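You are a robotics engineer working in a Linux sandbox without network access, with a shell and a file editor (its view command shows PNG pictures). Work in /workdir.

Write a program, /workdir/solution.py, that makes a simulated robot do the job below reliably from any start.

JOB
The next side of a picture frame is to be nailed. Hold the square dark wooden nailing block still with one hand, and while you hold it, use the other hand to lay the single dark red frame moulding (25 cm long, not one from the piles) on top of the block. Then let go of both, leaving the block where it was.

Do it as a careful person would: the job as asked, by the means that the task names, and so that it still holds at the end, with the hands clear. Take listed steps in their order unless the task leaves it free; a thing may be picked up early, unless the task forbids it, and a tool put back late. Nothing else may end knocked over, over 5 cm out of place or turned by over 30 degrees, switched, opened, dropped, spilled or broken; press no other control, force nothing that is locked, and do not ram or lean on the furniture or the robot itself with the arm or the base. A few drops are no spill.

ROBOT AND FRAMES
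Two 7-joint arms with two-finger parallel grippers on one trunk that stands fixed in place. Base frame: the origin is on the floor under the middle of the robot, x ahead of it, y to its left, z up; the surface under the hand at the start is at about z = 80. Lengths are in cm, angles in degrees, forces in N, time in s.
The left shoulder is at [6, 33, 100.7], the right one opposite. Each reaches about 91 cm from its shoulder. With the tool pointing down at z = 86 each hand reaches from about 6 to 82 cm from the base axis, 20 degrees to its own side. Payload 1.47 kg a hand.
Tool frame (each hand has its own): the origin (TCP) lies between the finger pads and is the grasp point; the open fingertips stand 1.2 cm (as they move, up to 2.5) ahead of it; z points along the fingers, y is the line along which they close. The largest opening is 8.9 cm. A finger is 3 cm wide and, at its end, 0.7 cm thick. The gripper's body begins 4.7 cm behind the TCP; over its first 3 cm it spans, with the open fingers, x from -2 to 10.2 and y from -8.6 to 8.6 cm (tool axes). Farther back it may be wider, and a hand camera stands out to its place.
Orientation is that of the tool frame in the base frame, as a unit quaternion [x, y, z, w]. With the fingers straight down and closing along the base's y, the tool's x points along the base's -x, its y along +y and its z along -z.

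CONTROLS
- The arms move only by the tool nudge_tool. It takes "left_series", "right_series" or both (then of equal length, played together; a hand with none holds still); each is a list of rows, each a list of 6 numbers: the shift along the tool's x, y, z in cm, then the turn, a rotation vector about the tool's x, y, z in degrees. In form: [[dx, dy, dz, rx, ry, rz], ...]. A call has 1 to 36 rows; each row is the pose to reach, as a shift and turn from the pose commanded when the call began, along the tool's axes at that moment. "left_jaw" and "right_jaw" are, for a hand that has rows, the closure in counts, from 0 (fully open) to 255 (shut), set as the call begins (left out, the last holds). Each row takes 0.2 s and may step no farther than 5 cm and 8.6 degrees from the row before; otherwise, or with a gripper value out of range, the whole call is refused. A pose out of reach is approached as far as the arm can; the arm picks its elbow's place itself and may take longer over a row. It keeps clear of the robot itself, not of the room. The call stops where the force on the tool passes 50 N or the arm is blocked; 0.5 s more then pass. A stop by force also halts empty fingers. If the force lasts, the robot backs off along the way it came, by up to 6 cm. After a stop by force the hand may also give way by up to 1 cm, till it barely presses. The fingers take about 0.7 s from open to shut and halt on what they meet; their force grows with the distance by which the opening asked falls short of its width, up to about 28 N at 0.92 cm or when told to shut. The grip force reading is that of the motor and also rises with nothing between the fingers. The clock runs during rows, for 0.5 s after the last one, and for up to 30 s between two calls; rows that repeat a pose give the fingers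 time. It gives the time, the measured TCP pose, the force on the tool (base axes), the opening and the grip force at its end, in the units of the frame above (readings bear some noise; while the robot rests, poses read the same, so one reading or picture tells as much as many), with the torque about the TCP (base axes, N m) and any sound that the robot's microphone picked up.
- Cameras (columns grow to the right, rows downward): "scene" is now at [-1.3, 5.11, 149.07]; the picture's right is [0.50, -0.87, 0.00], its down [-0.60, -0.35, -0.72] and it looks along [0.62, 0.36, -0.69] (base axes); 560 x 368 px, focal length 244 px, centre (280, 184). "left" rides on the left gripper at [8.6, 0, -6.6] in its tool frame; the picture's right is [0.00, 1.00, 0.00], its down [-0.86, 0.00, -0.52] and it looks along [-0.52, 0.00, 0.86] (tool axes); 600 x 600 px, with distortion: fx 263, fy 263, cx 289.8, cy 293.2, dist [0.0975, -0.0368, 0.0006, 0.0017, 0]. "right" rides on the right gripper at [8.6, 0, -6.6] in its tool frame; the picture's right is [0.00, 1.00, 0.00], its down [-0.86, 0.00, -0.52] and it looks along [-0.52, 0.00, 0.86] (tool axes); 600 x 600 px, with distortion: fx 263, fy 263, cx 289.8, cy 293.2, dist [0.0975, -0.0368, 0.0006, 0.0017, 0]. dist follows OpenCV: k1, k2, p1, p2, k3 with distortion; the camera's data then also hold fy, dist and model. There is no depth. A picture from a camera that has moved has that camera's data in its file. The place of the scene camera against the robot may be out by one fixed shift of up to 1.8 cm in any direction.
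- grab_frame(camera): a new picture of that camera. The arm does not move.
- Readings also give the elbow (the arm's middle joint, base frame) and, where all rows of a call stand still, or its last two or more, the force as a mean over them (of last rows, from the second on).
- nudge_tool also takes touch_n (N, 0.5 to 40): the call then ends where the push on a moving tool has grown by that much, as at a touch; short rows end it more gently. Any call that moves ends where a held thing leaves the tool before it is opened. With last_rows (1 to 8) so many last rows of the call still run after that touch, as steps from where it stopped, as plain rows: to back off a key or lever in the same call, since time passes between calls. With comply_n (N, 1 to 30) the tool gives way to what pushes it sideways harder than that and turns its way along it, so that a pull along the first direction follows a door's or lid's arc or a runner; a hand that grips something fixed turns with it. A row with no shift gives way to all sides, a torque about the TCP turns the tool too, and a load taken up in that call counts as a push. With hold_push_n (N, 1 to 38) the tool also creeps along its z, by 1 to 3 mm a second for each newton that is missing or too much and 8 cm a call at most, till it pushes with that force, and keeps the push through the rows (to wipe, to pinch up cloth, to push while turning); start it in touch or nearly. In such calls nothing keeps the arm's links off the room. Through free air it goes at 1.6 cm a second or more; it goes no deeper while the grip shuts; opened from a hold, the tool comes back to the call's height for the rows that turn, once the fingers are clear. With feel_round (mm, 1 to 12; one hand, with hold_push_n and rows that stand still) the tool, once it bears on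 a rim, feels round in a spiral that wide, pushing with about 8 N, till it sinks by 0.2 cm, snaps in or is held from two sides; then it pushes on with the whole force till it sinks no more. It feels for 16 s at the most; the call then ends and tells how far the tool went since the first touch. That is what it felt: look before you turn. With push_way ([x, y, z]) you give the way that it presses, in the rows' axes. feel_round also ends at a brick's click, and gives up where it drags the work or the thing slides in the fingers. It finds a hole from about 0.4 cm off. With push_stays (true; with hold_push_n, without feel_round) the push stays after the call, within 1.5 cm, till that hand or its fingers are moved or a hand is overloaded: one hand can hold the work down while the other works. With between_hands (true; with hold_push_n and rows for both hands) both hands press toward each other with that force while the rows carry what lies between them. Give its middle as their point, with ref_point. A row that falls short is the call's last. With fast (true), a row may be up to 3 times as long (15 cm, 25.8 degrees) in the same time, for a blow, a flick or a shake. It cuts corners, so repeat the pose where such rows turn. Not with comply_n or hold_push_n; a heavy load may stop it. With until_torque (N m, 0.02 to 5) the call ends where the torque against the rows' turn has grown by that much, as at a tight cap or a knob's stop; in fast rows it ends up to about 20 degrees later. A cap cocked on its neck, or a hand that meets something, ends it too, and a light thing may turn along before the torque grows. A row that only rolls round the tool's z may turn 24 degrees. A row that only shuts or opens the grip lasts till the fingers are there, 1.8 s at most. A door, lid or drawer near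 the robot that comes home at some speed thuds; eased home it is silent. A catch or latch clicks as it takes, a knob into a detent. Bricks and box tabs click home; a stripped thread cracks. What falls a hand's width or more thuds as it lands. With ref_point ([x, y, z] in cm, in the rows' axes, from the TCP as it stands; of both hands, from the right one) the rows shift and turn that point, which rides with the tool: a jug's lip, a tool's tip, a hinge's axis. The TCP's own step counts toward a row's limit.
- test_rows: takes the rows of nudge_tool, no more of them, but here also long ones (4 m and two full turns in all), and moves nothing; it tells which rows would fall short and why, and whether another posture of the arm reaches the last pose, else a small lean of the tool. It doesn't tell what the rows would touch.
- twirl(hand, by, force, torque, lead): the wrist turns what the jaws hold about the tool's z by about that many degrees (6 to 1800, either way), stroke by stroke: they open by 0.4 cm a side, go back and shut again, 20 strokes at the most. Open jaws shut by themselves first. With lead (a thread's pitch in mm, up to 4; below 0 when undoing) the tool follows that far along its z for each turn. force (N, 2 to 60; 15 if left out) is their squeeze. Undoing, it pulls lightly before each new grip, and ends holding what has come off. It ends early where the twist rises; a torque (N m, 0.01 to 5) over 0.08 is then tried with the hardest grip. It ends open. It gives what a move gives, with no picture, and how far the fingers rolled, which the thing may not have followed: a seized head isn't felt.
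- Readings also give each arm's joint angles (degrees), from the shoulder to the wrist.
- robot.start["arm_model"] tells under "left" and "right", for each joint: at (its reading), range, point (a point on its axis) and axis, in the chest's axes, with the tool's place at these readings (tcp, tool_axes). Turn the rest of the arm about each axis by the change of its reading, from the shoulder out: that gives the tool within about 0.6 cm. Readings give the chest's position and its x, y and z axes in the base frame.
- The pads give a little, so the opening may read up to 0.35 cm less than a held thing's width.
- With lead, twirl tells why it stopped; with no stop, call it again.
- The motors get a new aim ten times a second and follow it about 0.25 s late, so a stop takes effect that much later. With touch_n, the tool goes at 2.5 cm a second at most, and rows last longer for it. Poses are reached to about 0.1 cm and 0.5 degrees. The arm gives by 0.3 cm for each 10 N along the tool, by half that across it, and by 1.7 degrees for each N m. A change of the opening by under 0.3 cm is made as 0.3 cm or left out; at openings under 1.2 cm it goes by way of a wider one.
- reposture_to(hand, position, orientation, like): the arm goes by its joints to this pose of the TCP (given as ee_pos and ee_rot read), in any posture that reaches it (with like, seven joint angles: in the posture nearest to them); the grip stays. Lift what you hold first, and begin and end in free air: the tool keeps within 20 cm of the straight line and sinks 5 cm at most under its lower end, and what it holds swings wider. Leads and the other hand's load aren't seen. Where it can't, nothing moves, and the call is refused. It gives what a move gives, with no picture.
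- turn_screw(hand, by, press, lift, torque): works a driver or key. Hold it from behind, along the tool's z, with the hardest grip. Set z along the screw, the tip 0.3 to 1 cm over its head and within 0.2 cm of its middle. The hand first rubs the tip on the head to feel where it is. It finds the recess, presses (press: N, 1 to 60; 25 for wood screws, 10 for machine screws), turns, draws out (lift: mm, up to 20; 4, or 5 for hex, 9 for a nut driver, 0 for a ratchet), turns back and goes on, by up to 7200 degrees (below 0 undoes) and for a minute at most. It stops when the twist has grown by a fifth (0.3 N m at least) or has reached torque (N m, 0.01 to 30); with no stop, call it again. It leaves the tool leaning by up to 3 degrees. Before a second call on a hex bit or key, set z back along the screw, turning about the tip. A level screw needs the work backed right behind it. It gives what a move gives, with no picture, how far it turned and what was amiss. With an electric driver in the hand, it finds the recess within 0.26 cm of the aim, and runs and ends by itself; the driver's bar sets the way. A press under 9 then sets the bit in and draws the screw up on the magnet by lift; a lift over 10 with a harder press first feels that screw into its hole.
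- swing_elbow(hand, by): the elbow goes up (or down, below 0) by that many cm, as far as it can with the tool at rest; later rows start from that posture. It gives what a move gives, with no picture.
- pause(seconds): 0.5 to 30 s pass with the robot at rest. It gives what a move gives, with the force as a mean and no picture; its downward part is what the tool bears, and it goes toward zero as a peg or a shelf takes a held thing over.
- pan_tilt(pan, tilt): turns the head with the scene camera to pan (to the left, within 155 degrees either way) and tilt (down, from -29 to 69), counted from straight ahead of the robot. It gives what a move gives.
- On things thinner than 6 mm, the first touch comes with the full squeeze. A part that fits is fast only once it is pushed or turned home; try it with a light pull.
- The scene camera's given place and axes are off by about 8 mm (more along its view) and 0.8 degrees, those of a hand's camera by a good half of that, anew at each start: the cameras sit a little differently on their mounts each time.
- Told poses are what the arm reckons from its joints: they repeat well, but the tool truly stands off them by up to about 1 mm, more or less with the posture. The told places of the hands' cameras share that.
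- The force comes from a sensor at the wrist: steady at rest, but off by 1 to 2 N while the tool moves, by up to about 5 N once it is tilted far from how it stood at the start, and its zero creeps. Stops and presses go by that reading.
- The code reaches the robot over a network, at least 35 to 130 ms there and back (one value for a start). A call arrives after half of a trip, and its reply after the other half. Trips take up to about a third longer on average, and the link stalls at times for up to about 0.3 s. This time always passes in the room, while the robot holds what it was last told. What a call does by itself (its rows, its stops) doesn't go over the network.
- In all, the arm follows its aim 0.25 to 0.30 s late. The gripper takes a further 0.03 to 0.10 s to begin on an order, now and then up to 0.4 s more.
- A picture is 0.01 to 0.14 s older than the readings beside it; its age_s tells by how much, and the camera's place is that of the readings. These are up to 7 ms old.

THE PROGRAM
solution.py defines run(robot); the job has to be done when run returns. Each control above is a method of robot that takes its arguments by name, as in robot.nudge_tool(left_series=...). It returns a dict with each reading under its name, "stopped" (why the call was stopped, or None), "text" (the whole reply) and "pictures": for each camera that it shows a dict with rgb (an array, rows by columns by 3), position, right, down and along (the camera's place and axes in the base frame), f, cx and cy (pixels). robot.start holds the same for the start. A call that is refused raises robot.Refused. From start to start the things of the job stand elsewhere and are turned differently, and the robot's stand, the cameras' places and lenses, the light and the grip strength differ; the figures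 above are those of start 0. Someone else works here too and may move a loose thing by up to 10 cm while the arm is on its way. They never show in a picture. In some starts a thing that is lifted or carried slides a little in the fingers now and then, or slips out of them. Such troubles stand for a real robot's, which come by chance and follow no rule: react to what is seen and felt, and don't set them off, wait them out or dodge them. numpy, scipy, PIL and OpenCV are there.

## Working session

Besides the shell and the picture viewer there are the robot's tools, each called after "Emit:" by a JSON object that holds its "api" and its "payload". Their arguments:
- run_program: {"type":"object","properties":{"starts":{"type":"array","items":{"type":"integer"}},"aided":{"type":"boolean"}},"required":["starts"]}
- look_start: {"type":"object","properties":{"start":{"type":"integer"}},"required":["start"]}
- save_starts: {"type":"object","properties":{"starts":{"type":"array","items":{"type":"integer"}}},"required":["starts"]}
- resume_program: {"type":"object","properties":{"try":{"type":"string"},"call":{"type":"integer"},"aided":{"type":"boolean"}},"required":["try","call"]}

Start 0 reads:
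time: 0.0
left_ee_pos: [40.72, 34.55, 108.18]
left_ee_rot: [0.0, 1.0, 0.0, 0.0]
left_wrist_force: [0.0, 0.0, 0.0]
left_moment: [0.0, 0.0, 0.0]
left_gripper_width: 8.88
left_grasp_force: 0.0
left_joint angles: [83.4, -58.0, -49.0, 118.6, -41.2, 103.5, -139.6]
left_elbow: [7.3, 56.3, 119.21]
right_ee_pos: [44.78, -11.7, 104.66]
right_ee_rot: [0.001, 1.0, 0.0, 0.0]
right_wrist_force: [0.0, 0.0, 0.0]
right_moment: [0.0, 0.0, 0.0]
right_gripper_width: 8.88
right_grasp_force: 0.0
right_joint angles: [41.4, -7.4, -11.8, 111.7, -1.6, 75.5, -149.9]
right_elbow: [7.71, -32.9, 130.4]
chest position: [-0.0, -0.0, 100.69]
chest axes: [[1.0, -0.0002, 0.0], [0.0002, 1.0, 0.0], [0.0, 0.0, 1.0]]
head pan, tilt: [29.9, 44.0]
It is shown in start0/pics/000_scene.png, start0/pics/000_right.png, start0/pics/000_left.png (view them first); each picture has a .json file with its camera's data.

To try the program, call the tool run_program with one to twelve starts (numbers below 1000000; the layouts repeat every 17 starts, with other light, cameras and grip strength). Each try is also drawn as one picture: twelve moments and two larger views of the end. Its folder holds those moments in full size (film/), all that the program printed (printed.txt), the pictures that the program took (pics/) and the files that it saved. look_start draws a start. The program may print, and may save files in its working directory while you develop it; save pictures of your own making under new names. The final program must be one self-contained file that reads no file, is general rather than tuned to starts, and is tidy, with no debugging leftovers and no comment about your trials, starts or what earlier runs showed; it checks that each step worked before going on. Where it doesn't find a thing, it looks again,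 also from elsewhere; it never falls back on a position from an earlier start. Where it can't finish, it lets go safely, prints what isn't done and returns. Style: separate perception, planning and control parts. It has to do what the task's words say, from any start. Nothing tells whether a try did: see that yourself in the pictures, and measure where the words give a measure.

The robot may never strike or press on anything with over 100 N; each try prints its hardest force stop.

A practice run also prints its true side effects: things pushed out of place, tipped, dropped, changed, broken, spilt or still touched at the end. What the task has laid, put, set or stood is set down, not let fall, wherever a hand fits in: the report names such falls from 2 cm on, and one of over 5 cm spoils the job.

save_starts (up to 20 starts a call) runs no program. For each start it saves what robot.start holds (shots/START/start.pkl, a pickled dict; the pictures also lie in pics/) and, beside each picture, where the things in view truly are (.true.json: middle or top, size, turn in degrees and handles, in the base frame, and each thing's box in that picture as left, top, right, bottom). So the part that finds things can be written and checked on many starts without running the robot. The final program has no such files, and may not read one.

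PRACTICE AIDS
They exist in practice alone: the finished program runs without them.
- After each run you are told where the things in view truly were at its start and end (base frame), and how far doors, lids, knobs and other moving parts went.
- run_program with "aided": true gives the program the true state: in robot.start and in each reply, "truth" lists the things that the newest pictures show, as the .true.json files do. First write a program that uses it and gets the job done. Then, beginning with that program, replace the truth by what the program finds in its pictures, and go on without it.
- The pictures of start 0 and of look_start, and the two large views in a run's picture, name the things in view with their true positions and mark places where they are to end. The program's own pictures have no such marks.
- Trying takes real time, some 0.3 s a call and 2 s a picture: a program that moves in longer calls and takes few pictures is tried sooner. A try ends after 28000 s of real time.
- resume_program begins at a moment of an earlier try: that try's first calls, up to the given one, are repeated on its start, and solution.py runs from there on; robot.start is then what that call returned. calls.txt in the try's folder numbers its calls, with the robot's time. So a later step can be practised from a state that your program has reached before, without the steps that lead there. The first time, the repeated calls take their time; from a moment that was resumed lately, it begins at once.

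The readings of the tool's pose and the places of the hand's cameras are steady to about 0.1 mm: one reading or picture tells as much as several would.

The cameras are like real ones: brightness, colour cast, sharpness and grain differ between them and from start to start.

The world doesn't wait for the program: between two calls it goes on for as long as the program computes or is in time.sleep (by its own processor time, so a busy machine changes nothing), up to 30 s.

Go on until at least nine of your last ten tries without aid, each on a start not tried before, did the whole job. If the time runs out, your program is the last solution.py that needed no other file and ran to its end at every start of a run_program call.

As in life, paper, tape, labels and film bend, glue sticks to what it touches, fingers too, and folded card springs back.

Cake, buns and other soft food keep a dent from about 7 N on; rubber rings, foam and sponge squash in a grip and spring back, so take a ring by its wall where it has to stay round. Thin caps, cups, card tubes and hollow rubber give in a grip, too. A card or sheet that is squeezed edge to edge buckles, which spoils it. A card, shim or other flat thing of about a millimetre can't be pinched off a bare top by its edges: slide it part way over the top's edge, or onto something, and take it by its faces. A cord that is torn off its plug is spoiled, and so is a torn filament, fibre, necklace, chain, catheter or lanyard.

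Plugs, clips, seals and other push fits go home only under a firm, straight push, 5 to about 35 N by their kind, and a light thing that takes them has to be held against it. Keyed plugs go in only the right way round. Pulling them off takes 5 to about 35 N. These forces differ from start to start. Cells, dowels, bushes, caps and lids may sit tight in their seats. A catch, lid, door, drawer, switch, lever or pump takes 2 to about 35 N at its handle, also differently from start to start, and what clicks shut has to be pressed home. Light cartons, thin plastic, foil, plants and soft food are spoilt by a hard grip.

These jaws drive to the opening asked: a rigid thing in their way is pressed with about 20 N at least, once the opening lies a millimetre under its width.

```bash
cd /workdir; ls -laR . | head -50; cat start0/pics/*.json; nproc; free -g; python3 -c "import cv2, scipy, numpy; print(cv2.__version__, scipy.__version__, numpy.__version__)"; pip list 2>/dev/null
```

```text
.:
total 16
drwxr-xr-x  4 agent agent 4096 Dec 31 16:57 .
drwxr-xr-x 22 root  root  4096 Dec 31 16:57 ..
drwxr-xr-x  2 agent agent 4096 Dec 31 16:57 pics
drwxr-xr-x  3 agent agent 4096 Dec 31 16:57 start0

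./pics:
total 8
drwxr-xr-x 2 agent agent 4096 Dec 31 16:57 .
drwxr-xr-x 4 agent agent 4096 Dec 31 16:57 ..

./start0:
total 12
drwxr-xr-x 3 agent agent 4096 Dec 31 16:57 .
drwxr-xr-x 4 agent agent 4096 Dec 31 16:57 ..
drwxr-xr-x 2 agent agent 4096 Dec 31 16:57 pics

./start0/pics:
total 1344
drwxr-xr-x 2 agent agent   4096 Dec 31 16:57 .
drwxr-xr-x 3 agent agent   4096 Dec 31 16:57 ..
-rw-r--r-- 1 agent agent    271 Jan  1  1970 000_left.json
-rw-r--r-- 1 agent agent 485621 Jan  1  1970 000_left.png
-rw-r--r-- 1 agent agent    272 Jan  1  1970 000_right.json
-rw-r--r-- 1 agent agent 549911 Jan  1  1970 000_right.png
-rw-r--r-- 1 agent agent    193 Jan  1  1970 000_scene.json
-rw-r--r-- 1 agent agent 311890 Jan  1  1970 000_scene.png
{"position": [32.06, 34.51, 114.88], "right": [0.0009, 1.0, 0.0007], "down": [0.8555, -0.0011, 0.5178], "along": [0.5178, 0.0001, -0.8555], "f": 263.0, "cx": 289.8, "cy": 293.2, "fy": 263.0, "dist": [0.0975, -0.0368, 0.0006, 0.0017, 0], "model": "radial", "age_s": 0.081}{"position": [36.12, -11.72, 111.35], "right": [0.0019, 1.0, 0.001], "down": [0.8557, -0.0022, 0.5175], "along": [0.5175, -0.0001, -0.8557], "f": 263.0, "cx": 289.8, "cy": 293.2, "fy": 263.0, "dist": [0.0975, -0.0368, 0.0006, 0.0017, 0], "model": "radial", "age_s": 0.088}{"position": [-1.3, 5.11, 149.07], "right": [0.4976, -0.8674, 0.0], "down": [-0.6024, -0.3456, -0.7195], "along": [0.6241, 0.358, -0.6945], "f": 244.2, "cx": 280.0, "cy": 184.0, "age_s": 0.085}2
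               total        used        free      shared  buff/cache   available
Mem:               3           0           3           0           0           3
Swap:              0           0           0
4.12.0 1.16.1 2.3.5
```

View /workdir/start0/pics/000_scene.png

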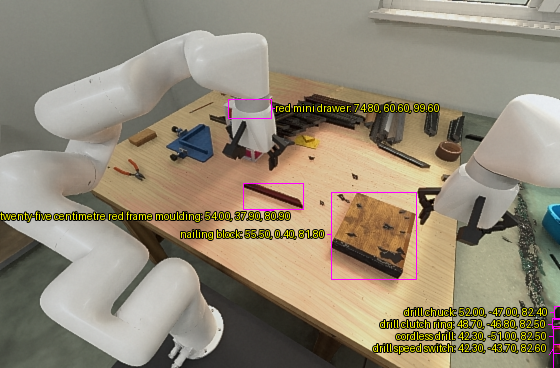

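View /workdir/start0/pics/000_left.png

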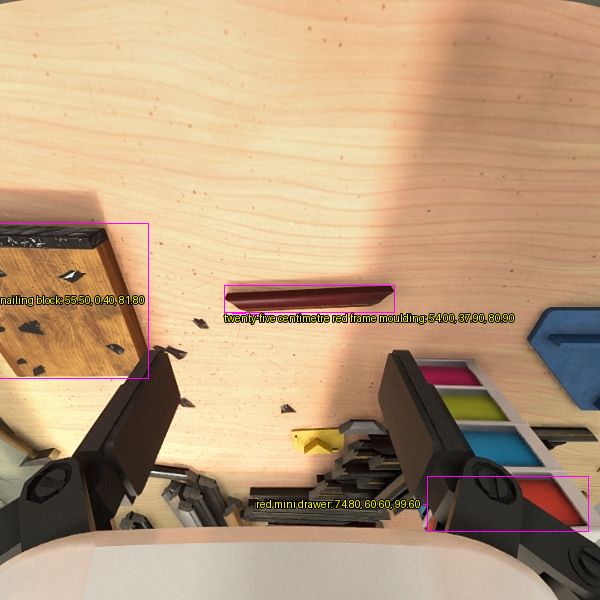

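View /workdir/start0/pics/000_right.png

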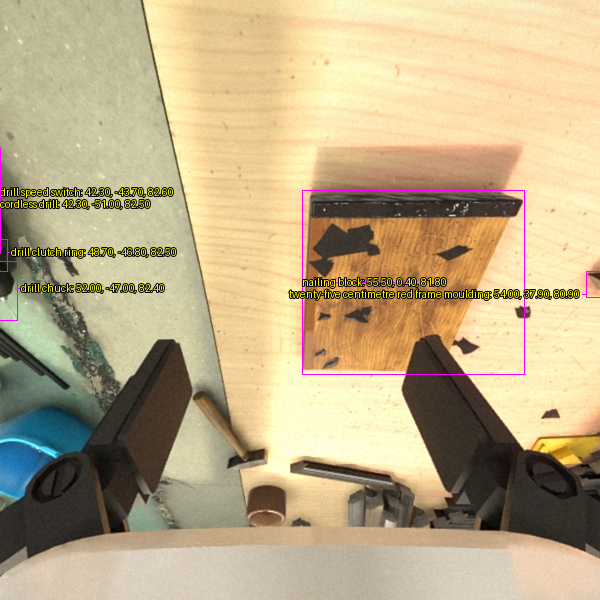

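Emit:
{"api": "save_starts", "payload": {"starts": [0,1,2,3,4,5,6,7,8,9,10,11,12,13,14,15,16]}}

```text
shots/0: start.pkl, pics/000_scene.true.json, pics/000_right.true.json, pics/000_left.true.json
shots/1: start.pkl, pics/000_scene.true.json, pics/000_right.true.json, pics/000_left.true.json
shots/2: start.pkl, pics/000_scene.true.json, pics/000_right.true.json, pics/000_left.true.json
shots/3: start.pkl, pics/000_scene.true.json, pics/000_right.true.json, pics/000_left.true.json
shots/4: start.pkl, pics/000_scene.true.json, pics/000_right.true.json, pics/000_left.true.json
shots/5: start.pkl, pics/000_scene.true.json, pics/000_right.true.json, pics/000_left.true.json
shots/6: start.pkl, pics/000_scene.true.json, pics/000_right.true.json, pics/000_left.true.json
shots/7: start.pkl, pics/000_scene.true.json, pics/000_right.true.json, pics/000_left.true.json
shots/8: start.pkl, pics/000_scene.true.json, pics/000_right.true.json, pics/000_left.true.json
shots/9: start.pkl, pics/000_scene.true.json, pics/000_right.true.json, pics/000_left.true.json
shots/10: start.pkl, pics/000_scene.true.json, pics/000_right.true.json, pics/000_left.true.json
shots/11: start.pkl, pics/000_scene.true.json, pics/000_right.true.json, pics/000_left.true.json
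shots/12: start.pkl, pics/000_scene.true.json, pics/000_right.true.json, pics/000_left.true.json
shots/13: start.pkl, pics/000_scene.true.json, pics/000_right.true.json, pics/000_left.true.json
shots/14: start.pkl, pics/000_scene.true.json, pics/000_right.true.json, pics/000_left.true.json
shots/15: start.pkl, pics/000_scene.true.json, pics/000_right.true.json, pics/000_left.true.json
shots/16: start.pkl, pics/000_scene.true.json, pics/000_right.true.json, pics/000_left.true.json
```

```bash
cd /workdir; ls shots/0 shots/0/pics; cat shots/0/pics/000_scene.true.json; echo; python3 -c "
import pickle
s=pickle.load(open('shots/0/start.pkl','rb'))
for k,v in s.items():
    if k=='pictures':
        for c,p in v.items(): print(c,{a:(b if a!='rgb' else b.shape) for a,b in p.items()})
    else: print(k,repr(v))
"
```

```text
shots/0:
pics
start.pkl

shots/0/pics:
000_left.json
000_left.png
000_left.true.json
000_right.json
000_right.png
000_right.true.json
000_scene.json
000_scene.png
000_scene.true.json
{"time_s": 0.0, "things": [{"name": "nailing block", "centre": [55.5, 0.4, 81.8], "size": [20.6, 25.0, 3.7], "yaw": 89.0, "tilt": 0, "foot_top_z": [80.0, 83.7], "box": [331, 192, 416, 279]}, {"name": "twenty-five centimetre red frame moulding", "centre": [54.0, 37.9, 80.9], "size": [25.1, 3.0, 1.8], "yaw": -87.0, "tilt": 0, "foot_top_z": [80.0, 81.8], "box": [243, 183, 303, 209]}, {"name": "nailing block", "top": [56.3, 0.4, 83.0], "size": [19.0, 22.0], "yaw": 88.0}, {"name": "drill speed switch", "centre": [42.3, -43.7, 82.6], "handles": [[42.3, -43.3, 82.6]], "moves": "slides", "axis": [1.0, -0.06, -0.01], "now": 0.0, "shut_open": [0.0, 1.0], "box": [553, 344, 560, 353]}, {"name": "drill clutch ring", "centre": [48.7, -46.8, 82.5], "handles": [[48.4, -46.8, 82.5]], "moves":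 "turns", "axis": [1.0, -0.06, -0.01], "pivot": [48.4, -46.8, 82.5], "now": -0.0, "shut_open": [0.0, 288.0], "box": [552, 318, 560, 328]}, {"name": "drill chuck", "centre": [52.0, -47.0, 82.4], "moves": "turns", "axis": [1.0, -0.06, -0.01], "pivot": [52.4, -47.0, 82.4], "now": -0.0, "shut_open": [0.0, 360.0], "box": [554, 306, 560, 319]}, {"name": "cordless drill", "centre": [42.3, -51.0, 82.5], "size": [10.0, 5.2, 14.4], "yaw": -3.0, "tilt": 90, "foot_top_z": [79.9, 85.2], "box": [553, 326, 560, 368]}, {"name": "red mini drawer", "centre": [74.8, 60.6, 99.6], "handles": [[74.8, 53.8, 102.2]], "moves": "slides", "axis": [0.0, -1.0, 0.0], "now": 0.0, "shut_open": [0.0, 8.8], "box": [228, 99, 271, 118]}]}
stopped None
text 'time: 0.0\nleft_ee_pos: [40.72, 34.55, 108.18]\nleft_ee_rot: [0.0, 1.0, 0.0, 0.0]\nleft_wrist_force: [0.0, 0.0, 0.0]\nleft_moment: [0.0, 0.0, 0.0]\nleft_gripper_width: 8.88\nleft_grasp_force: 0.0\nleft_joint angles: [83.4, -58.0, -49.0, 118.6, -41.2, 103.5, -139.6]\nleft_elbow: [7.3, 56.3, 119.21]\nright_ee_pos: [44.78, -11.7, 104.66]\nright_ee_rot: [0.001, 1.0, 0.0, 0.0]\nright_wrist_force: [0.0, 0.0, 0.0]\nright_moment: [0.0, 0.0, 0.0]\nright_gripper_width: 8.88\nright_grasp_force: 0.0\nright_joint angles: [41.4, -7.4, -11.8, 111.7, -1.6, 75.5, -149.9]\nright_elbow: [7.71, -32.9, 130.4]\nchest position: [-0.0, -0.0, 100.69]\nchest axes: [[1.0, -0.0002, 0.0], [0.0002, 1.0, 0.0], [0.0, 0.0, 1.0]]\nhead pan, tilt: [29.9, 44.0]'
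time 0.0
left_ee_pos [40.72, 34.55, 108.18]
left_ee_rot [0.0, 1.0, 0.0, 0.0]
left_wrist_force [0.0, 0.0, 0.0]
left_moment [0.0, 0.0, 0.0]
left_gripper_width 8.88
left_grasp_force 0.0
left_joint angles [83.4, -58.0, -49.0, 118.6, -41.2, 103.5, -139.6]
left_elbow [7.3, 56.3, 119.21]
right_ee_pos [44.78, -11.7, 104.66]
right_ee_rot [0.001, 1.0, 0.0, 0.0]
right_wrist_force [0.0, 0.0, 0.0]
right_moment [0.0, 0.0, 0.0]
right_gripper_width 8.88
right_grasp_force 0.0
right_joint angles [41.4, -7.4, -11.8, 111.7, -1.6, 75.5, -149.9]
right_elbow [7.71, -32.9, 130.4]
chest position [-0.0, -0.0, 100.69]
chest axes [[1.0, -0.0002, 0.0], [0.0002, 1.0, 0.0], [0.0, 0.0, 1.0]]
head pan, tilt [29.9, 44.0]
scene {'position': array([ -1.3 ,   5.11, 149.07]), 'right': array([ 0.4976, -0.8674,  0.    ]), 'down': array([-0.6024, -0.3456, -0.7195]), 'along': array([ 0.6241,  0.358 , -0.6945]), 'f': 244.2, 'cx': 280.0, 'cy': 184.0, 'age_s': 0.085, 'rgb': (368, 560, 3)}
right {'position': array([ 36.12, -11.72, 111.35]), 'right': array([0.0019, 1.    , 0.001 ]), 'down': array([ 0.8557, -0.0022,  0.5175]), 'along': array([ 5.175e-01, -1.000e-04, -8.557e-01]), 'f': 263.0, 'cx': 289.8, 'cy': 293.2, 'fy': 263.0, 'dist': array([ 0.0975, -0.0368,  0.0006,  0.0017,  0.    ]), 'model': 'radial', 'age_s': 0.088, 'rgb': (600, 600, 3)}
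left {'position': array([ 32.06,  34.51, 114.88]), 'right': array([9.e-04, 1.e+00, 7.e-04]), 'down': array([ 0.8555, -0.0011,  0.5178]), 'along': array([ 5.178e-01,  1.000e-04, -8.555e-01]), 'f': 263.0, 'cx': 289.8, 'cy': 293.2, 'fy': 263.0, 'dist': array([ 0.0975, -0.0368,  0.0006,  0.0017,  0.    ]), 'model': 'radial', 'age_s': 0.081, 'rgb': (600, 600, 3)}
arm_model {'left': {'at': [83.42, -57.95, -49.02, 118.57, -41.18, 103.52, -139.57], 'range': [[-175.0, 175.0], [-116.0, 118.0], [-175.0, 175.0], [-3.0, 181.0], [-175.0, 175.0], [-95.0, 178.0], [-175.0, 175.0]], 'point': [[6.0, 33.0, 0.0], [6.0, 33.0, 0.0], [3.15, 57.67, 15.55], [7.3, 56.31, 18.46], [34.92, 39.49, 32.17], [34.92, 39.49, 32.17], [40.71, 34.57, 22.47]], 'axis': [[0.0, 0.0, -1.0], [0.9934, 0.1146, 0.0], [0.0971, -0.842, -0.5306], [0.6055, 0.4731, -0.6399], [-0.7401, 0.6303, -0.2344], [0.6483, 0.7614, 0.0002], [-0.0006, 0.0002, 1.0]], 'slides': [False, False, False, False, False, False, False], 'tcp': [40.72, 34.56, 7.49], 'tool_axes': [[-1.0, -0.0002, -0.0006], [-0.0002, 1.0, -0.0002], [0.0006, -0.0002, -1.0]]}, 'right': {'at': [41.42, -7.35, -11.82, 111.68, -1.55, 75.51, -149.86], 'range': [[-175.0, 175.0], [-116.0, 118.0], [-175.0, 175.0], [-3.0, 181.0], [-175.0, 175.0], [-95.0, 178.0], [-175.0, 175.0]], 'point': [[6.0, -33.0, 0.0], [6.0, -33.0, 0.0], [3.19, -35.48, 29.06], [7.72, -32.91, 29.72], [38.2, -15.5, 28.65], [38.2, -15.5, 28.65], [44.78, -11.69, 18.95]], 'axis': [[0.0, 0.0, 1.0], [-0.6616, 0.7499, 0.0], [-0.0959, -0.0846, 0.9918], [-0.4952, 0.8684, 0.0262], [0.8378, 0.4853, -0.25], [-0.5013, 0.8653, 0.0], [0.0001, 0.0, -1.0]], 'slides': [False, False, False, False, False, False, False], 'tcp': [44.78, -11.69, 3.97], 'tool_axes': [[-1.0, 0.0009, -0.0001], [0.0009, 1.0, 0.0], [0.0001, 0.0, -1.0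]]}}
```

```bash
cd /workdir; mkdir -p dev; cat > dev/mont.py <<'E'
import pickle,cv2,numpy as np,sys
for name,rng in (('a',range(0,9)),('b',range(9,17))):
    ims=[]
    for i in rng:
        s=pickle.load(open(f'shots/{i}/start.pkl','rb'))
        im=s['pictures']['scene']['rgb'][:,:,::-1].copy()
        cv2.putText(im,str(i),(5,25),0,0.9,(0,255,255),2)
        ims.append(cv2.resize(im,(560,368)))
    while len(ims)<9: ims.append(ims[0]*0)
    cv2.imwrite(f'dev/scene_{name}.png',np.vstack([np.hstack(ims[j*3:j*3+3]) for j in range(3)]))
E
python3 dev/mont.py
```

```text
(no output)
```

View /workdir/dev/scene_a.png

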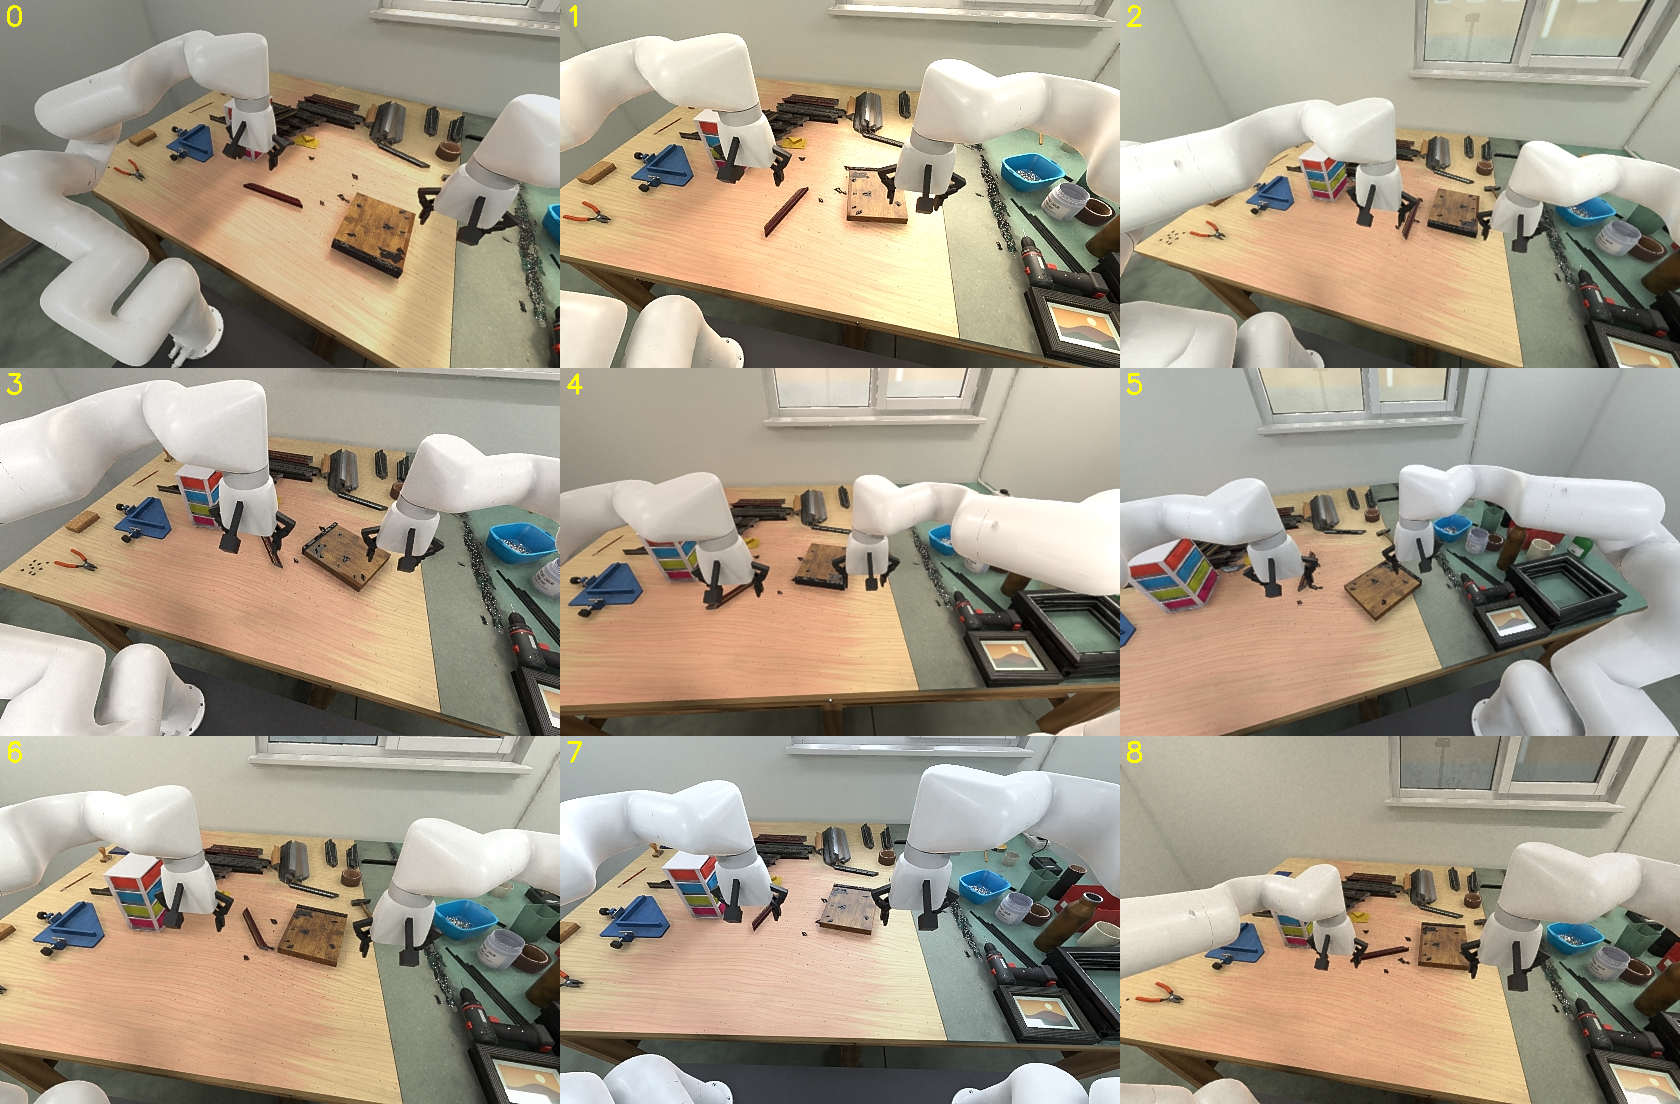

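View /workdir/dev/scene_b.png

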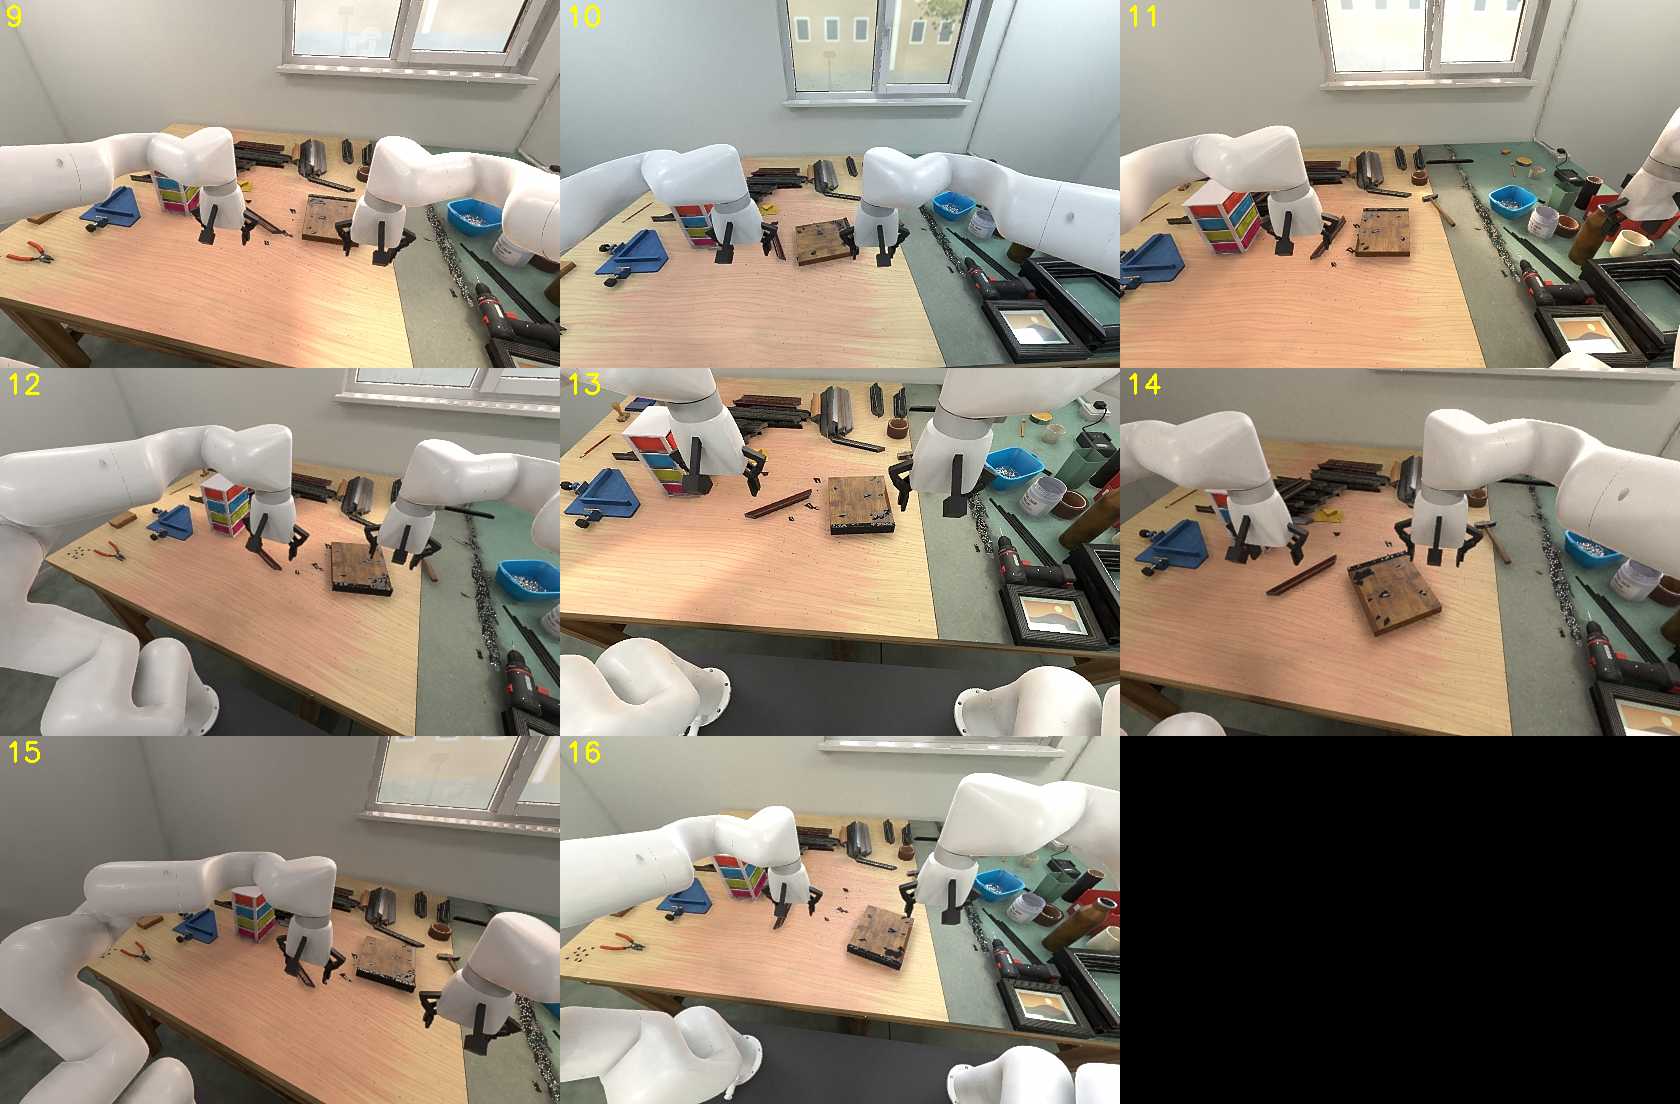

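```bash
cd /workdir; python3 -c "
import pickle,json
for i in range(17):
    s=pickle.load(open(f'shots/{i}/start.pkl','rb'))
    print(i,s['left_ee_pos'],s['right_ee_pos'],s['head pan, tilt'],s['pictures']['scene']['position'],s['pictures']['scene']['f'],s['chest position'])
    seen=set()
    for c in ('scene','left','right'):
      for t in json.load(open(f'shots/{i}/pics/000_{c}.true.json'))['things']:
        k=(t['name'],'top' in t)
        if k in seen: continue
        seen.add(k)
        if 'nail' in t['name'] or 'mould' in t['name']: print('    ',c,{a:b for a,b in t.items() if a!='box'})
    print('     other:',sorted({k[0] for k in seen if 'nail' not in k[0] and 'mould' not in k[0]}))
"
```

```text
0 [40.72, 34.55, 108.18] [44.78, -11.7, 104.66] [29.9, 44.0] [ -1.3    5.11 149.07] 244.2 [-0.0, -0.0, 100.69]
     scene {'name': 'nailing block', 'centre': [55.5, 0.4, 81.8], 'size': [20.6, 25.0, 3.7], 'yaw': 89.0, 'tilt': 0, 'foot_top_z': [80.0, 83.7]}
     scene {'name': 'twenty-five centimetre red frame moulding', 'centre': [54.0, 37.9, 80.9], 'size': [25.1, 3.0, 1.8], 'yaw': -87.0, 'tilt': 0, 'foot_top_z': [80.0, 81.8]}
     scene {'name': 'nailing block', 'top': [56.3, 0.4, 83.0], 'size': [19.0, 22.0], 'yaw': 88.0}
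     other: ['cordless drill', 'drill chuck', 'drill clutch ring', 'drill speed switch', 'red mini drawer']
1 [36.98, 27.75, 110.24] [38.47, -7.29, 108.2] [11.0, 43.7] [-1.0000e-01  1.9600e+00  1.4912e+02] 252.9 [0.0, -0.0, 100.71]
     scene {'name': 'nailing block', 'centre': [65.4, 0.8, 81.8], 'size': [20.6, 25.0, 3.7], 'yaw': -83.0, 'tilt': 0, 'foot_top_z': [80.0, 83.7]}
     scene {'name': 'twenty-five centimetre red frame moulding', 'centre': [52.1, 31.3, 80.9], 'size': [25.1, 3.0, 1.8], 'yaw': -17.0, 'tilt': 0, 'foot_top_z': [80.0, 81.8]}
     scene {'name': 'nailing block', 'top': [64.6, 0.7, 83.0], 'size': [19.0, 22.0], 'yaw': -84.0}
     other: ['drill speed switch']
2 [35.17, 17.1, 111.91] [43.78, -15.0, 102.98] [13.9, 37.0] [  0.45   2.63 150.37] 212.1 [-0.01, 0.0, 100.68]
     scene {'name': 'nailing block', 'centre': [74.3, -3.1, 81.8], 'size': [20.6, 25.0, 3.7], 'yaw': 86.0, 'tilt': 0, 'foot_top_z': [80.0, 83.7]}
     scene {'name': 'twenty-five centimetre red frame moulding', 'centre': [65.7, 15.7, 80.9], 'size': [25.1, 3.0, 1.8], 'yaw': -3.0, 'tilt': 0, 'foot_top_z': [80.0, 81.8]}
     scene {'name': 'nailing block', 'top': [75.1, -3.2, 83.0], 'size': [19.0, 22.0], 'yaw': 85.0}
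     other: ['charcoal picture frame', 'cordless drill', 'drill chuck', 'drill clutch ring', 'drill speed switch', 'drill trigger']
3 [33.76, 19.75, 112.23] [45.07, -10.5, 104.14] [16.2, 46.8] [ -0.66   2.77 148.57] 248.8 [0.01, -0.01, 100.71]
     scene {'name': 'nailing block', 'centre': [66.1, -1.6, 81.8], 'size': [20.6, 25.0, 3.7], 'yaw': -29.0, 'tilt': 0, 'foot_top_z': [80.0, 83.7]}
     scene {'name': 'twenty-five centimetre red frame moulding', 'centre': [63.7, 27.4, 80.9], 'size': [25.1, 3.0, 1.8], 'yaw': 35.0, 'tilt': 0, 'foot_top_z': [80.0, 81.8]}
     scene {'name': 'nailing block', 'top': [65.7, -2.3, 83.0], 'size': [19.0, 22.0], 'yaw': -30.0}
     other: ['drill speed switch']
4 [40.66, 22.05, 106.75] [45.35, -9.23, 103.93] [-2.0, 38.8] [  0.59  -0.38 150.02] 236.7 [-0.0, 0.01, 100.7]
     scene {'name': 'nailing block', 'centre': [78.2, 2.1, 81.8], 'size': [20.6, 25.0, 3.7], 'yaw': 77.0, 'tilt': 0, 'foot_top_z': [80.0, 83.7]}
     scene {'name': 'twenty-five centimetre red frame moulding', 'centre': [65.2, 36.1, 80.9], 'size': [25.1, 3.0, 1.8], 'yaw': 139.0, 'tilt': 0, 'foot_top_z': [80.0, 81.8]}
     scene {'name': 'nailing block', 'top': [79.0, 1.9, 83.0], 'size': [19.0, 22.0], 'yaw': 76.0}
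     other: ['drill clutch ring', 'drill speed switch']
5 [44.03, 14.26, 105.18] [42.05, -19.31, 105.57] [-15.0, 40.7] [ 4.0000e-02 -2.7500e+00  1.4966e+02] 214.5 [0.01, 0.02, 100.67]
     scene {'name': 'nailing block', 'centre': [57.8, -13.0, 81.8], 'size': [20.6, 25.0, 3.7], 'yaw': -152.0, 'tilt': 0, 'foot_top_z': [80.0, 83.7]}
     scene {'name': 'twenty-five centimetre red frame moulding', 'centre': [76.7, 17.6, 80.9], 'size': [25.1, 3.0, 1.8], 'yaw': 171.0, 'tilt': 0, 'foot_top_z': [80.0, 81.8]}
     scene {'name': 'nailing block', 'top': [57.4, -12.3, 83.0], 'size': [19.0, 22.0], 'yaw': -153.0}
     other: ['black picture frame', 'charcoal picture frame', 'cordless drill', 'drill chuck', 'drill clutch ring', 'drill speed switch', 'drill trigger']
6 [43.64, 25.45, 108.58] [43.12, -16.9, 105.7] [9.2, 40.2] [  0.32   1.71 149.76] 265.7 [0.02, 0.01, 100.72]
     scene {'name': 'nailing block', 'centre': [73.3, -2.2, 81.8], 'size': [20.6, 25.0, 3.7], 'yaw': -101.0, 'tilt': 0, 'foot_top_z': [80.0, 83.7]}
     scene {'name': 'twenty-five centimetre red frame moulding', 'centre': [73.3, 21.0, 80.9], 'size': [25.1, 3.0, 1.8], 'yaw': 30.0, 'tilt': 0, 'foot_top_z': [80.0, 81.8]}
     scene {'name': 'nailing block', 'top': [72.5, -2.1, 83.0], 'size': [19.0, 22.0], 'yaw': -102.0}
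     other: ['charcoal picture frame', 'cordless drill', 'drill chuck', 'drill clutch ring', 'drill speed switch', 'drill trigger']
7 [40.88, 21.63, 108.26] [36.76, -13.47, 111.77] [1.1, 45.1] [-6.0000e-02  1.9000e-01  1.4888e+02] 230.7 [-0.02, -0.01, 100.7]
     scene {'name': 'nailing block', 'centre': [73.3, -2.7, 81.8], 'size': [20.6, 25.0, 3.7], 'yaw': -101.0, 'tilt': 0, 'foot_top_z': [80.0, 83.7]}
     scene {'name': 'twenty-five centimetre red frame moulding', 'centre': [72.2, 32.3, 80.9], 'size': [25.1, 3.0, 1.8], 'yaw': -19.0, 'tilt': 0, 'foot_top_z': [80.0, 81.8]}
     scene {'name': 'nailing block', 'top': [72.5, -2.5, 83.0], 'size': [19.0, 22.0], 'yaw': -102.0}
     other: []
8 [42.86, 24.42, 101.94] [36.11, -15.12, 110.84] [8.6, 37.6] [  0.58   1.64 150.25] 232.3 [0.0, -0.0, 100.71]
     scene {'name': 'nailing block', 'centre': [76.2, -6.9, 81.8], 'size': [20.6, 25.0, 3.7], 'yaw': -89.0, 'tilt': 0, 'foot_top_z': [80.0, 83.7]}
     scene {'name': 'twenty-five centimetre red frame moulding', 'centre': [67.8, 19.7, 80.9], 'size': [25.1, 3.0, 1.8], 'yaw': -66.0, 'tilt': 0, 'foot_top_z': [80.0, 81.8]}
     scene {'name': 'nailing block', 'top': [75.4, -6.9, 83.0], 'size': [19.0, 22.0], 'yaw': -90.0}
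     other: ['drill speed switch', 'red mini drawer']
9 [43.92, 25.05, 102.25] [45.19, -9.74, 102.89] [11.6, 33.1] [  0.86   2.28 151.13] 257.9 [0.01, -0.01, 100.68]
     scene {'name': 'nailing block', 'centre': [81.2, -1.9, 81.8], 'size': [20.6, 25.0, 3.7], 'yaw': -89.0, 'tilt': 0, 'foot_top_z': [80.0, 83.7]}
     scene {'name': 'twenty-five centimetre red frame moulding', 'centre': [75.4, 27.3, 80.9], 'size': [25.1, 3.0, 1.8], 'yaw': 58.0, 'tilt': 0, 'foot_top_z': [80.0, 81.8]}
     scene {'name': 'nailing block', 'top': [80.4, -1.9, 83.0], 'size': [19.0, 22.0], 'yaw': -90.0}
     other: ['cordless drill', 'drill chuck', 'drill clutch ring', 'drill speed switch']
10 [40.01, 23.29, 108.05] [38.07, -9.19, 107.47] [-3.3, 31.8] [  1.17  -0.65 151.38] 208.8 [-0.0, -0.01, 100.69]
     scene {'name': 'nailing block', 'centre': [67.9, 4.5, 81.8], 'size': [20.6, 25.0, 3.7], 'yaw': -169.0, 'tilt': 0, 'foot_top_z': [80.0, 83.7]}
     scene {'name': 'twenty-five centimetre red frame moulding', 'centre': [69.4, 26.8, 80.9], 'size': [25.1, 3.0, 1.8], 'yaw': 24.0, 'tilt': 0, 'foot_top_z': [80.0, 81.8]}
     scene {'name': 'nailing block', 'top': [67.8, 5.3, 83.0], 'size': [19.0, 22.0], 'yaw': -170.0}
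     other: []
11 [42.04, 19.34, 108.78] [38.43, -56.47, 112.12] [-3.0, 32.4] [  1.13  -0.6  151.26] 241.2 [-0.01, -0.0, 100.71]
     scene {'name': 'nailing block', 'centre': [73.9, 1.7, 81.8], 'size': [20.6, 25.0, 3.7], 'yaw': -94.0, 'tilt': 0, 'foot_top_z': [80.0, 83.7]}
     scene {'name': 'twenty-five centimetre red frame moulding', 'centre': [72.9, 23.3, 80.9], 'size': [25.1, 3.0, 1.8], 'yaw': 159.0, 'tilt': 0, 'foot_top_z': [80.0, 81.8]}
     scene {'name': 'nailing block', 'top': [73.1, 1.8, 83.0], 'size': [19.0, 22.0], 'yaw': -95.0}
     other: ['big unglazed black frame', 'black picture frame', 'bronze water bottle', 'charcoal picture frame', 'cordless drill', 'drill battery', 'drill chuck', 'drill clutch ring', 'drill speed switch', 'drill trigger', 'rear battery catch']
12 [39.18, 24.62, 108.55] [51.24, -3.09, 105.91] [25.1, 41.8] [ -0.69   4.45 149.46] 238.3 [-0.01, 0.0, 100.7]
     scene {'name': 'nailing block', 'centre': [70.8, 4.4, 81.8], 'size': [20.6, 25.0, 3.7], 'yaw': 107.0, 'tilt': 0, 'foot_top_z': [80.0, 83.7]}
     scene {'name': 'twenty-five centimetre red frame moulding', 'centre': [62.3, 42.7, 80.9], 'size': [25.1, 3.0, 1.8], 'yaw': 61.0, 'tilt': 0, 'foot_top_z': [80.0, 81.8]}
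     scene {'name': 'nailing block', 'top': [71.6, 4.6, 83.0], 'size': [19.0, 22.0], 'yaw': 106.0}
     other: ['drill speed switch']
13 [39.36, 24.27, 111.3] [36.52, -14.25, 112.24] [4.0, 55.7] [ -1.49   0.6  147.12] 265.5 [-0.01, 0.0, 100.67]
     scene {'name': 'nailing block', 'centre': [66.8, -2.2, 81.8], 'size': [20.6, 25.0, 3.7], 'yaw': 97.0, 'tilt': 0, 'foot_top_z': [80.0, 83.7]}
     scene {'name': 'twenty-five centimetre red frame moulding', 'centre': [64.6, 24.7, 80.9], 'size': [25.1, 3.0, 1.8], 'yaw': 124.0, 'tilt': 0, 'foot_top_z': [80.0, 81.8]}
     scene {'name': 'nailing block', 'top': [67.6, -2.1, 83.0], 'size': [19.0, 22.0], 'yaw': 96.0}
     other: ['drill speed switch']
14 [41.62, 35.2, 106.57] [46.24, 1.6, 107.28] [9.4, 42.9] [4.0000e-02 1.7000e+00 1.4926e+02] 287.8 [0.0, 0.0, 100.71]
     scene {'name': 'nailing block', 'centre': [57.2, 13.4, 81.8], 'size': [20.6, 25.0, 3.7], 'yaw': -56.0, 'tilt': 0, 'foot_top_z': [80.0, 83.7]}
     scene {'name': 'twenty-five centimetre red frame moulding', 'centre': [58.5, 41.7, 80.9], 'size': [25.1, 3.0, 1.8], 'yaw': 142.0, 'tilt': 0, 'foot_top_z': [80.0, 81.8]}
     scene {'name': 'nailing block', 'top': [56.5, 13.0, 83.0], 'size': [19.0, 22.0], 'yaw': -57.0}
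     other: []
15 [41.71, 20.14, 106.3] [44.38, -12.99, 101.59] [27.4, 33.2] [ -0.18   5.19 151.11] 243.9 [-0.02, 0.01, 100.69]
     scene {'name': 'nailing block', 'centre': [85.9, 1.5, 81.8], 'size': [20.6, 25.0, 3.7], 'yaw': 93.0, 'tilt': 0, 'foot_top_z': [80.0, 83.7]}
     scene {'name': 'twenty-five centimetre red frame moulding', 'centre': [66.5, 33.3, 80.9], 'size': [25.1, 3.0, 1.8], 'yaw': 51.0, 'tilt': 0, 'foot_top_z': [80.0, 81.8]}
     scene {'name': 'nailing block', 'top': [86.7, 1.5, 83.0], 'size': [19.0, 22.0], 'yaw': 92.0}
     other: ['charcoal picture frame', 'cordless drill', 'drill chuck', 'drill clutch ring', 'drill speed switch']
16 [41.27, 20.76, 103.82] [36.21, -14.94, 112.11] [6.9, 47.9] [ -0.48   1.17 148.38] 214.7 [-0.01, 0.02, 100.7]
     scene {'name': 'nailing block', 'centre': [52.5, -8.3, 81.8], 'size': [20.6, 25.0, 3.7], 'yaw': 73.0, 'tilt': 0, 'foot_top_z': [80.0, 83.7]}
     scene {'name': 'twenty-five centimetre red frame moulding', 'centre': [62.9, 34.1, 80.9], 'size': [25.1, 3.0, 1.8], 'yaw': 177.0, 'tilt': 0, 'foot_top_z': [80.0, 81.8]}
     scene {'name': 'nailing block', 'top': [53.3, -8.5, 83.0], 'size': [19.0, 22.0], 'yaw': 72.0}
     other: []
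```

```bash
cd /workdir; cat > dev/mont2.py <<'E'
import pickle,cv2,numpy as np,sys
for cam in ('left','right'):
    ims=[]
    for i in range(1,17):
        s=pickle.load(open(f'shots/{i}/start.pkl','rb'))
        im=s['pictures'][cam]['rgb'][:,:,::-1].copy()
        cv2.putText(im,str(i),(5,35),0,1.3,(255,0,0),3)
        ims.append(cv2.resize(im,(450,450),interpolation=cv2.INTER_AREA))
    cv2.imwrite(f'dev/{cam}_all.png',np.vstack([np.hstack(ims[j*4:j*4+4]) for j in range(4)]))
E
python3 dev/mont2.py
```

```text
(no output)
```

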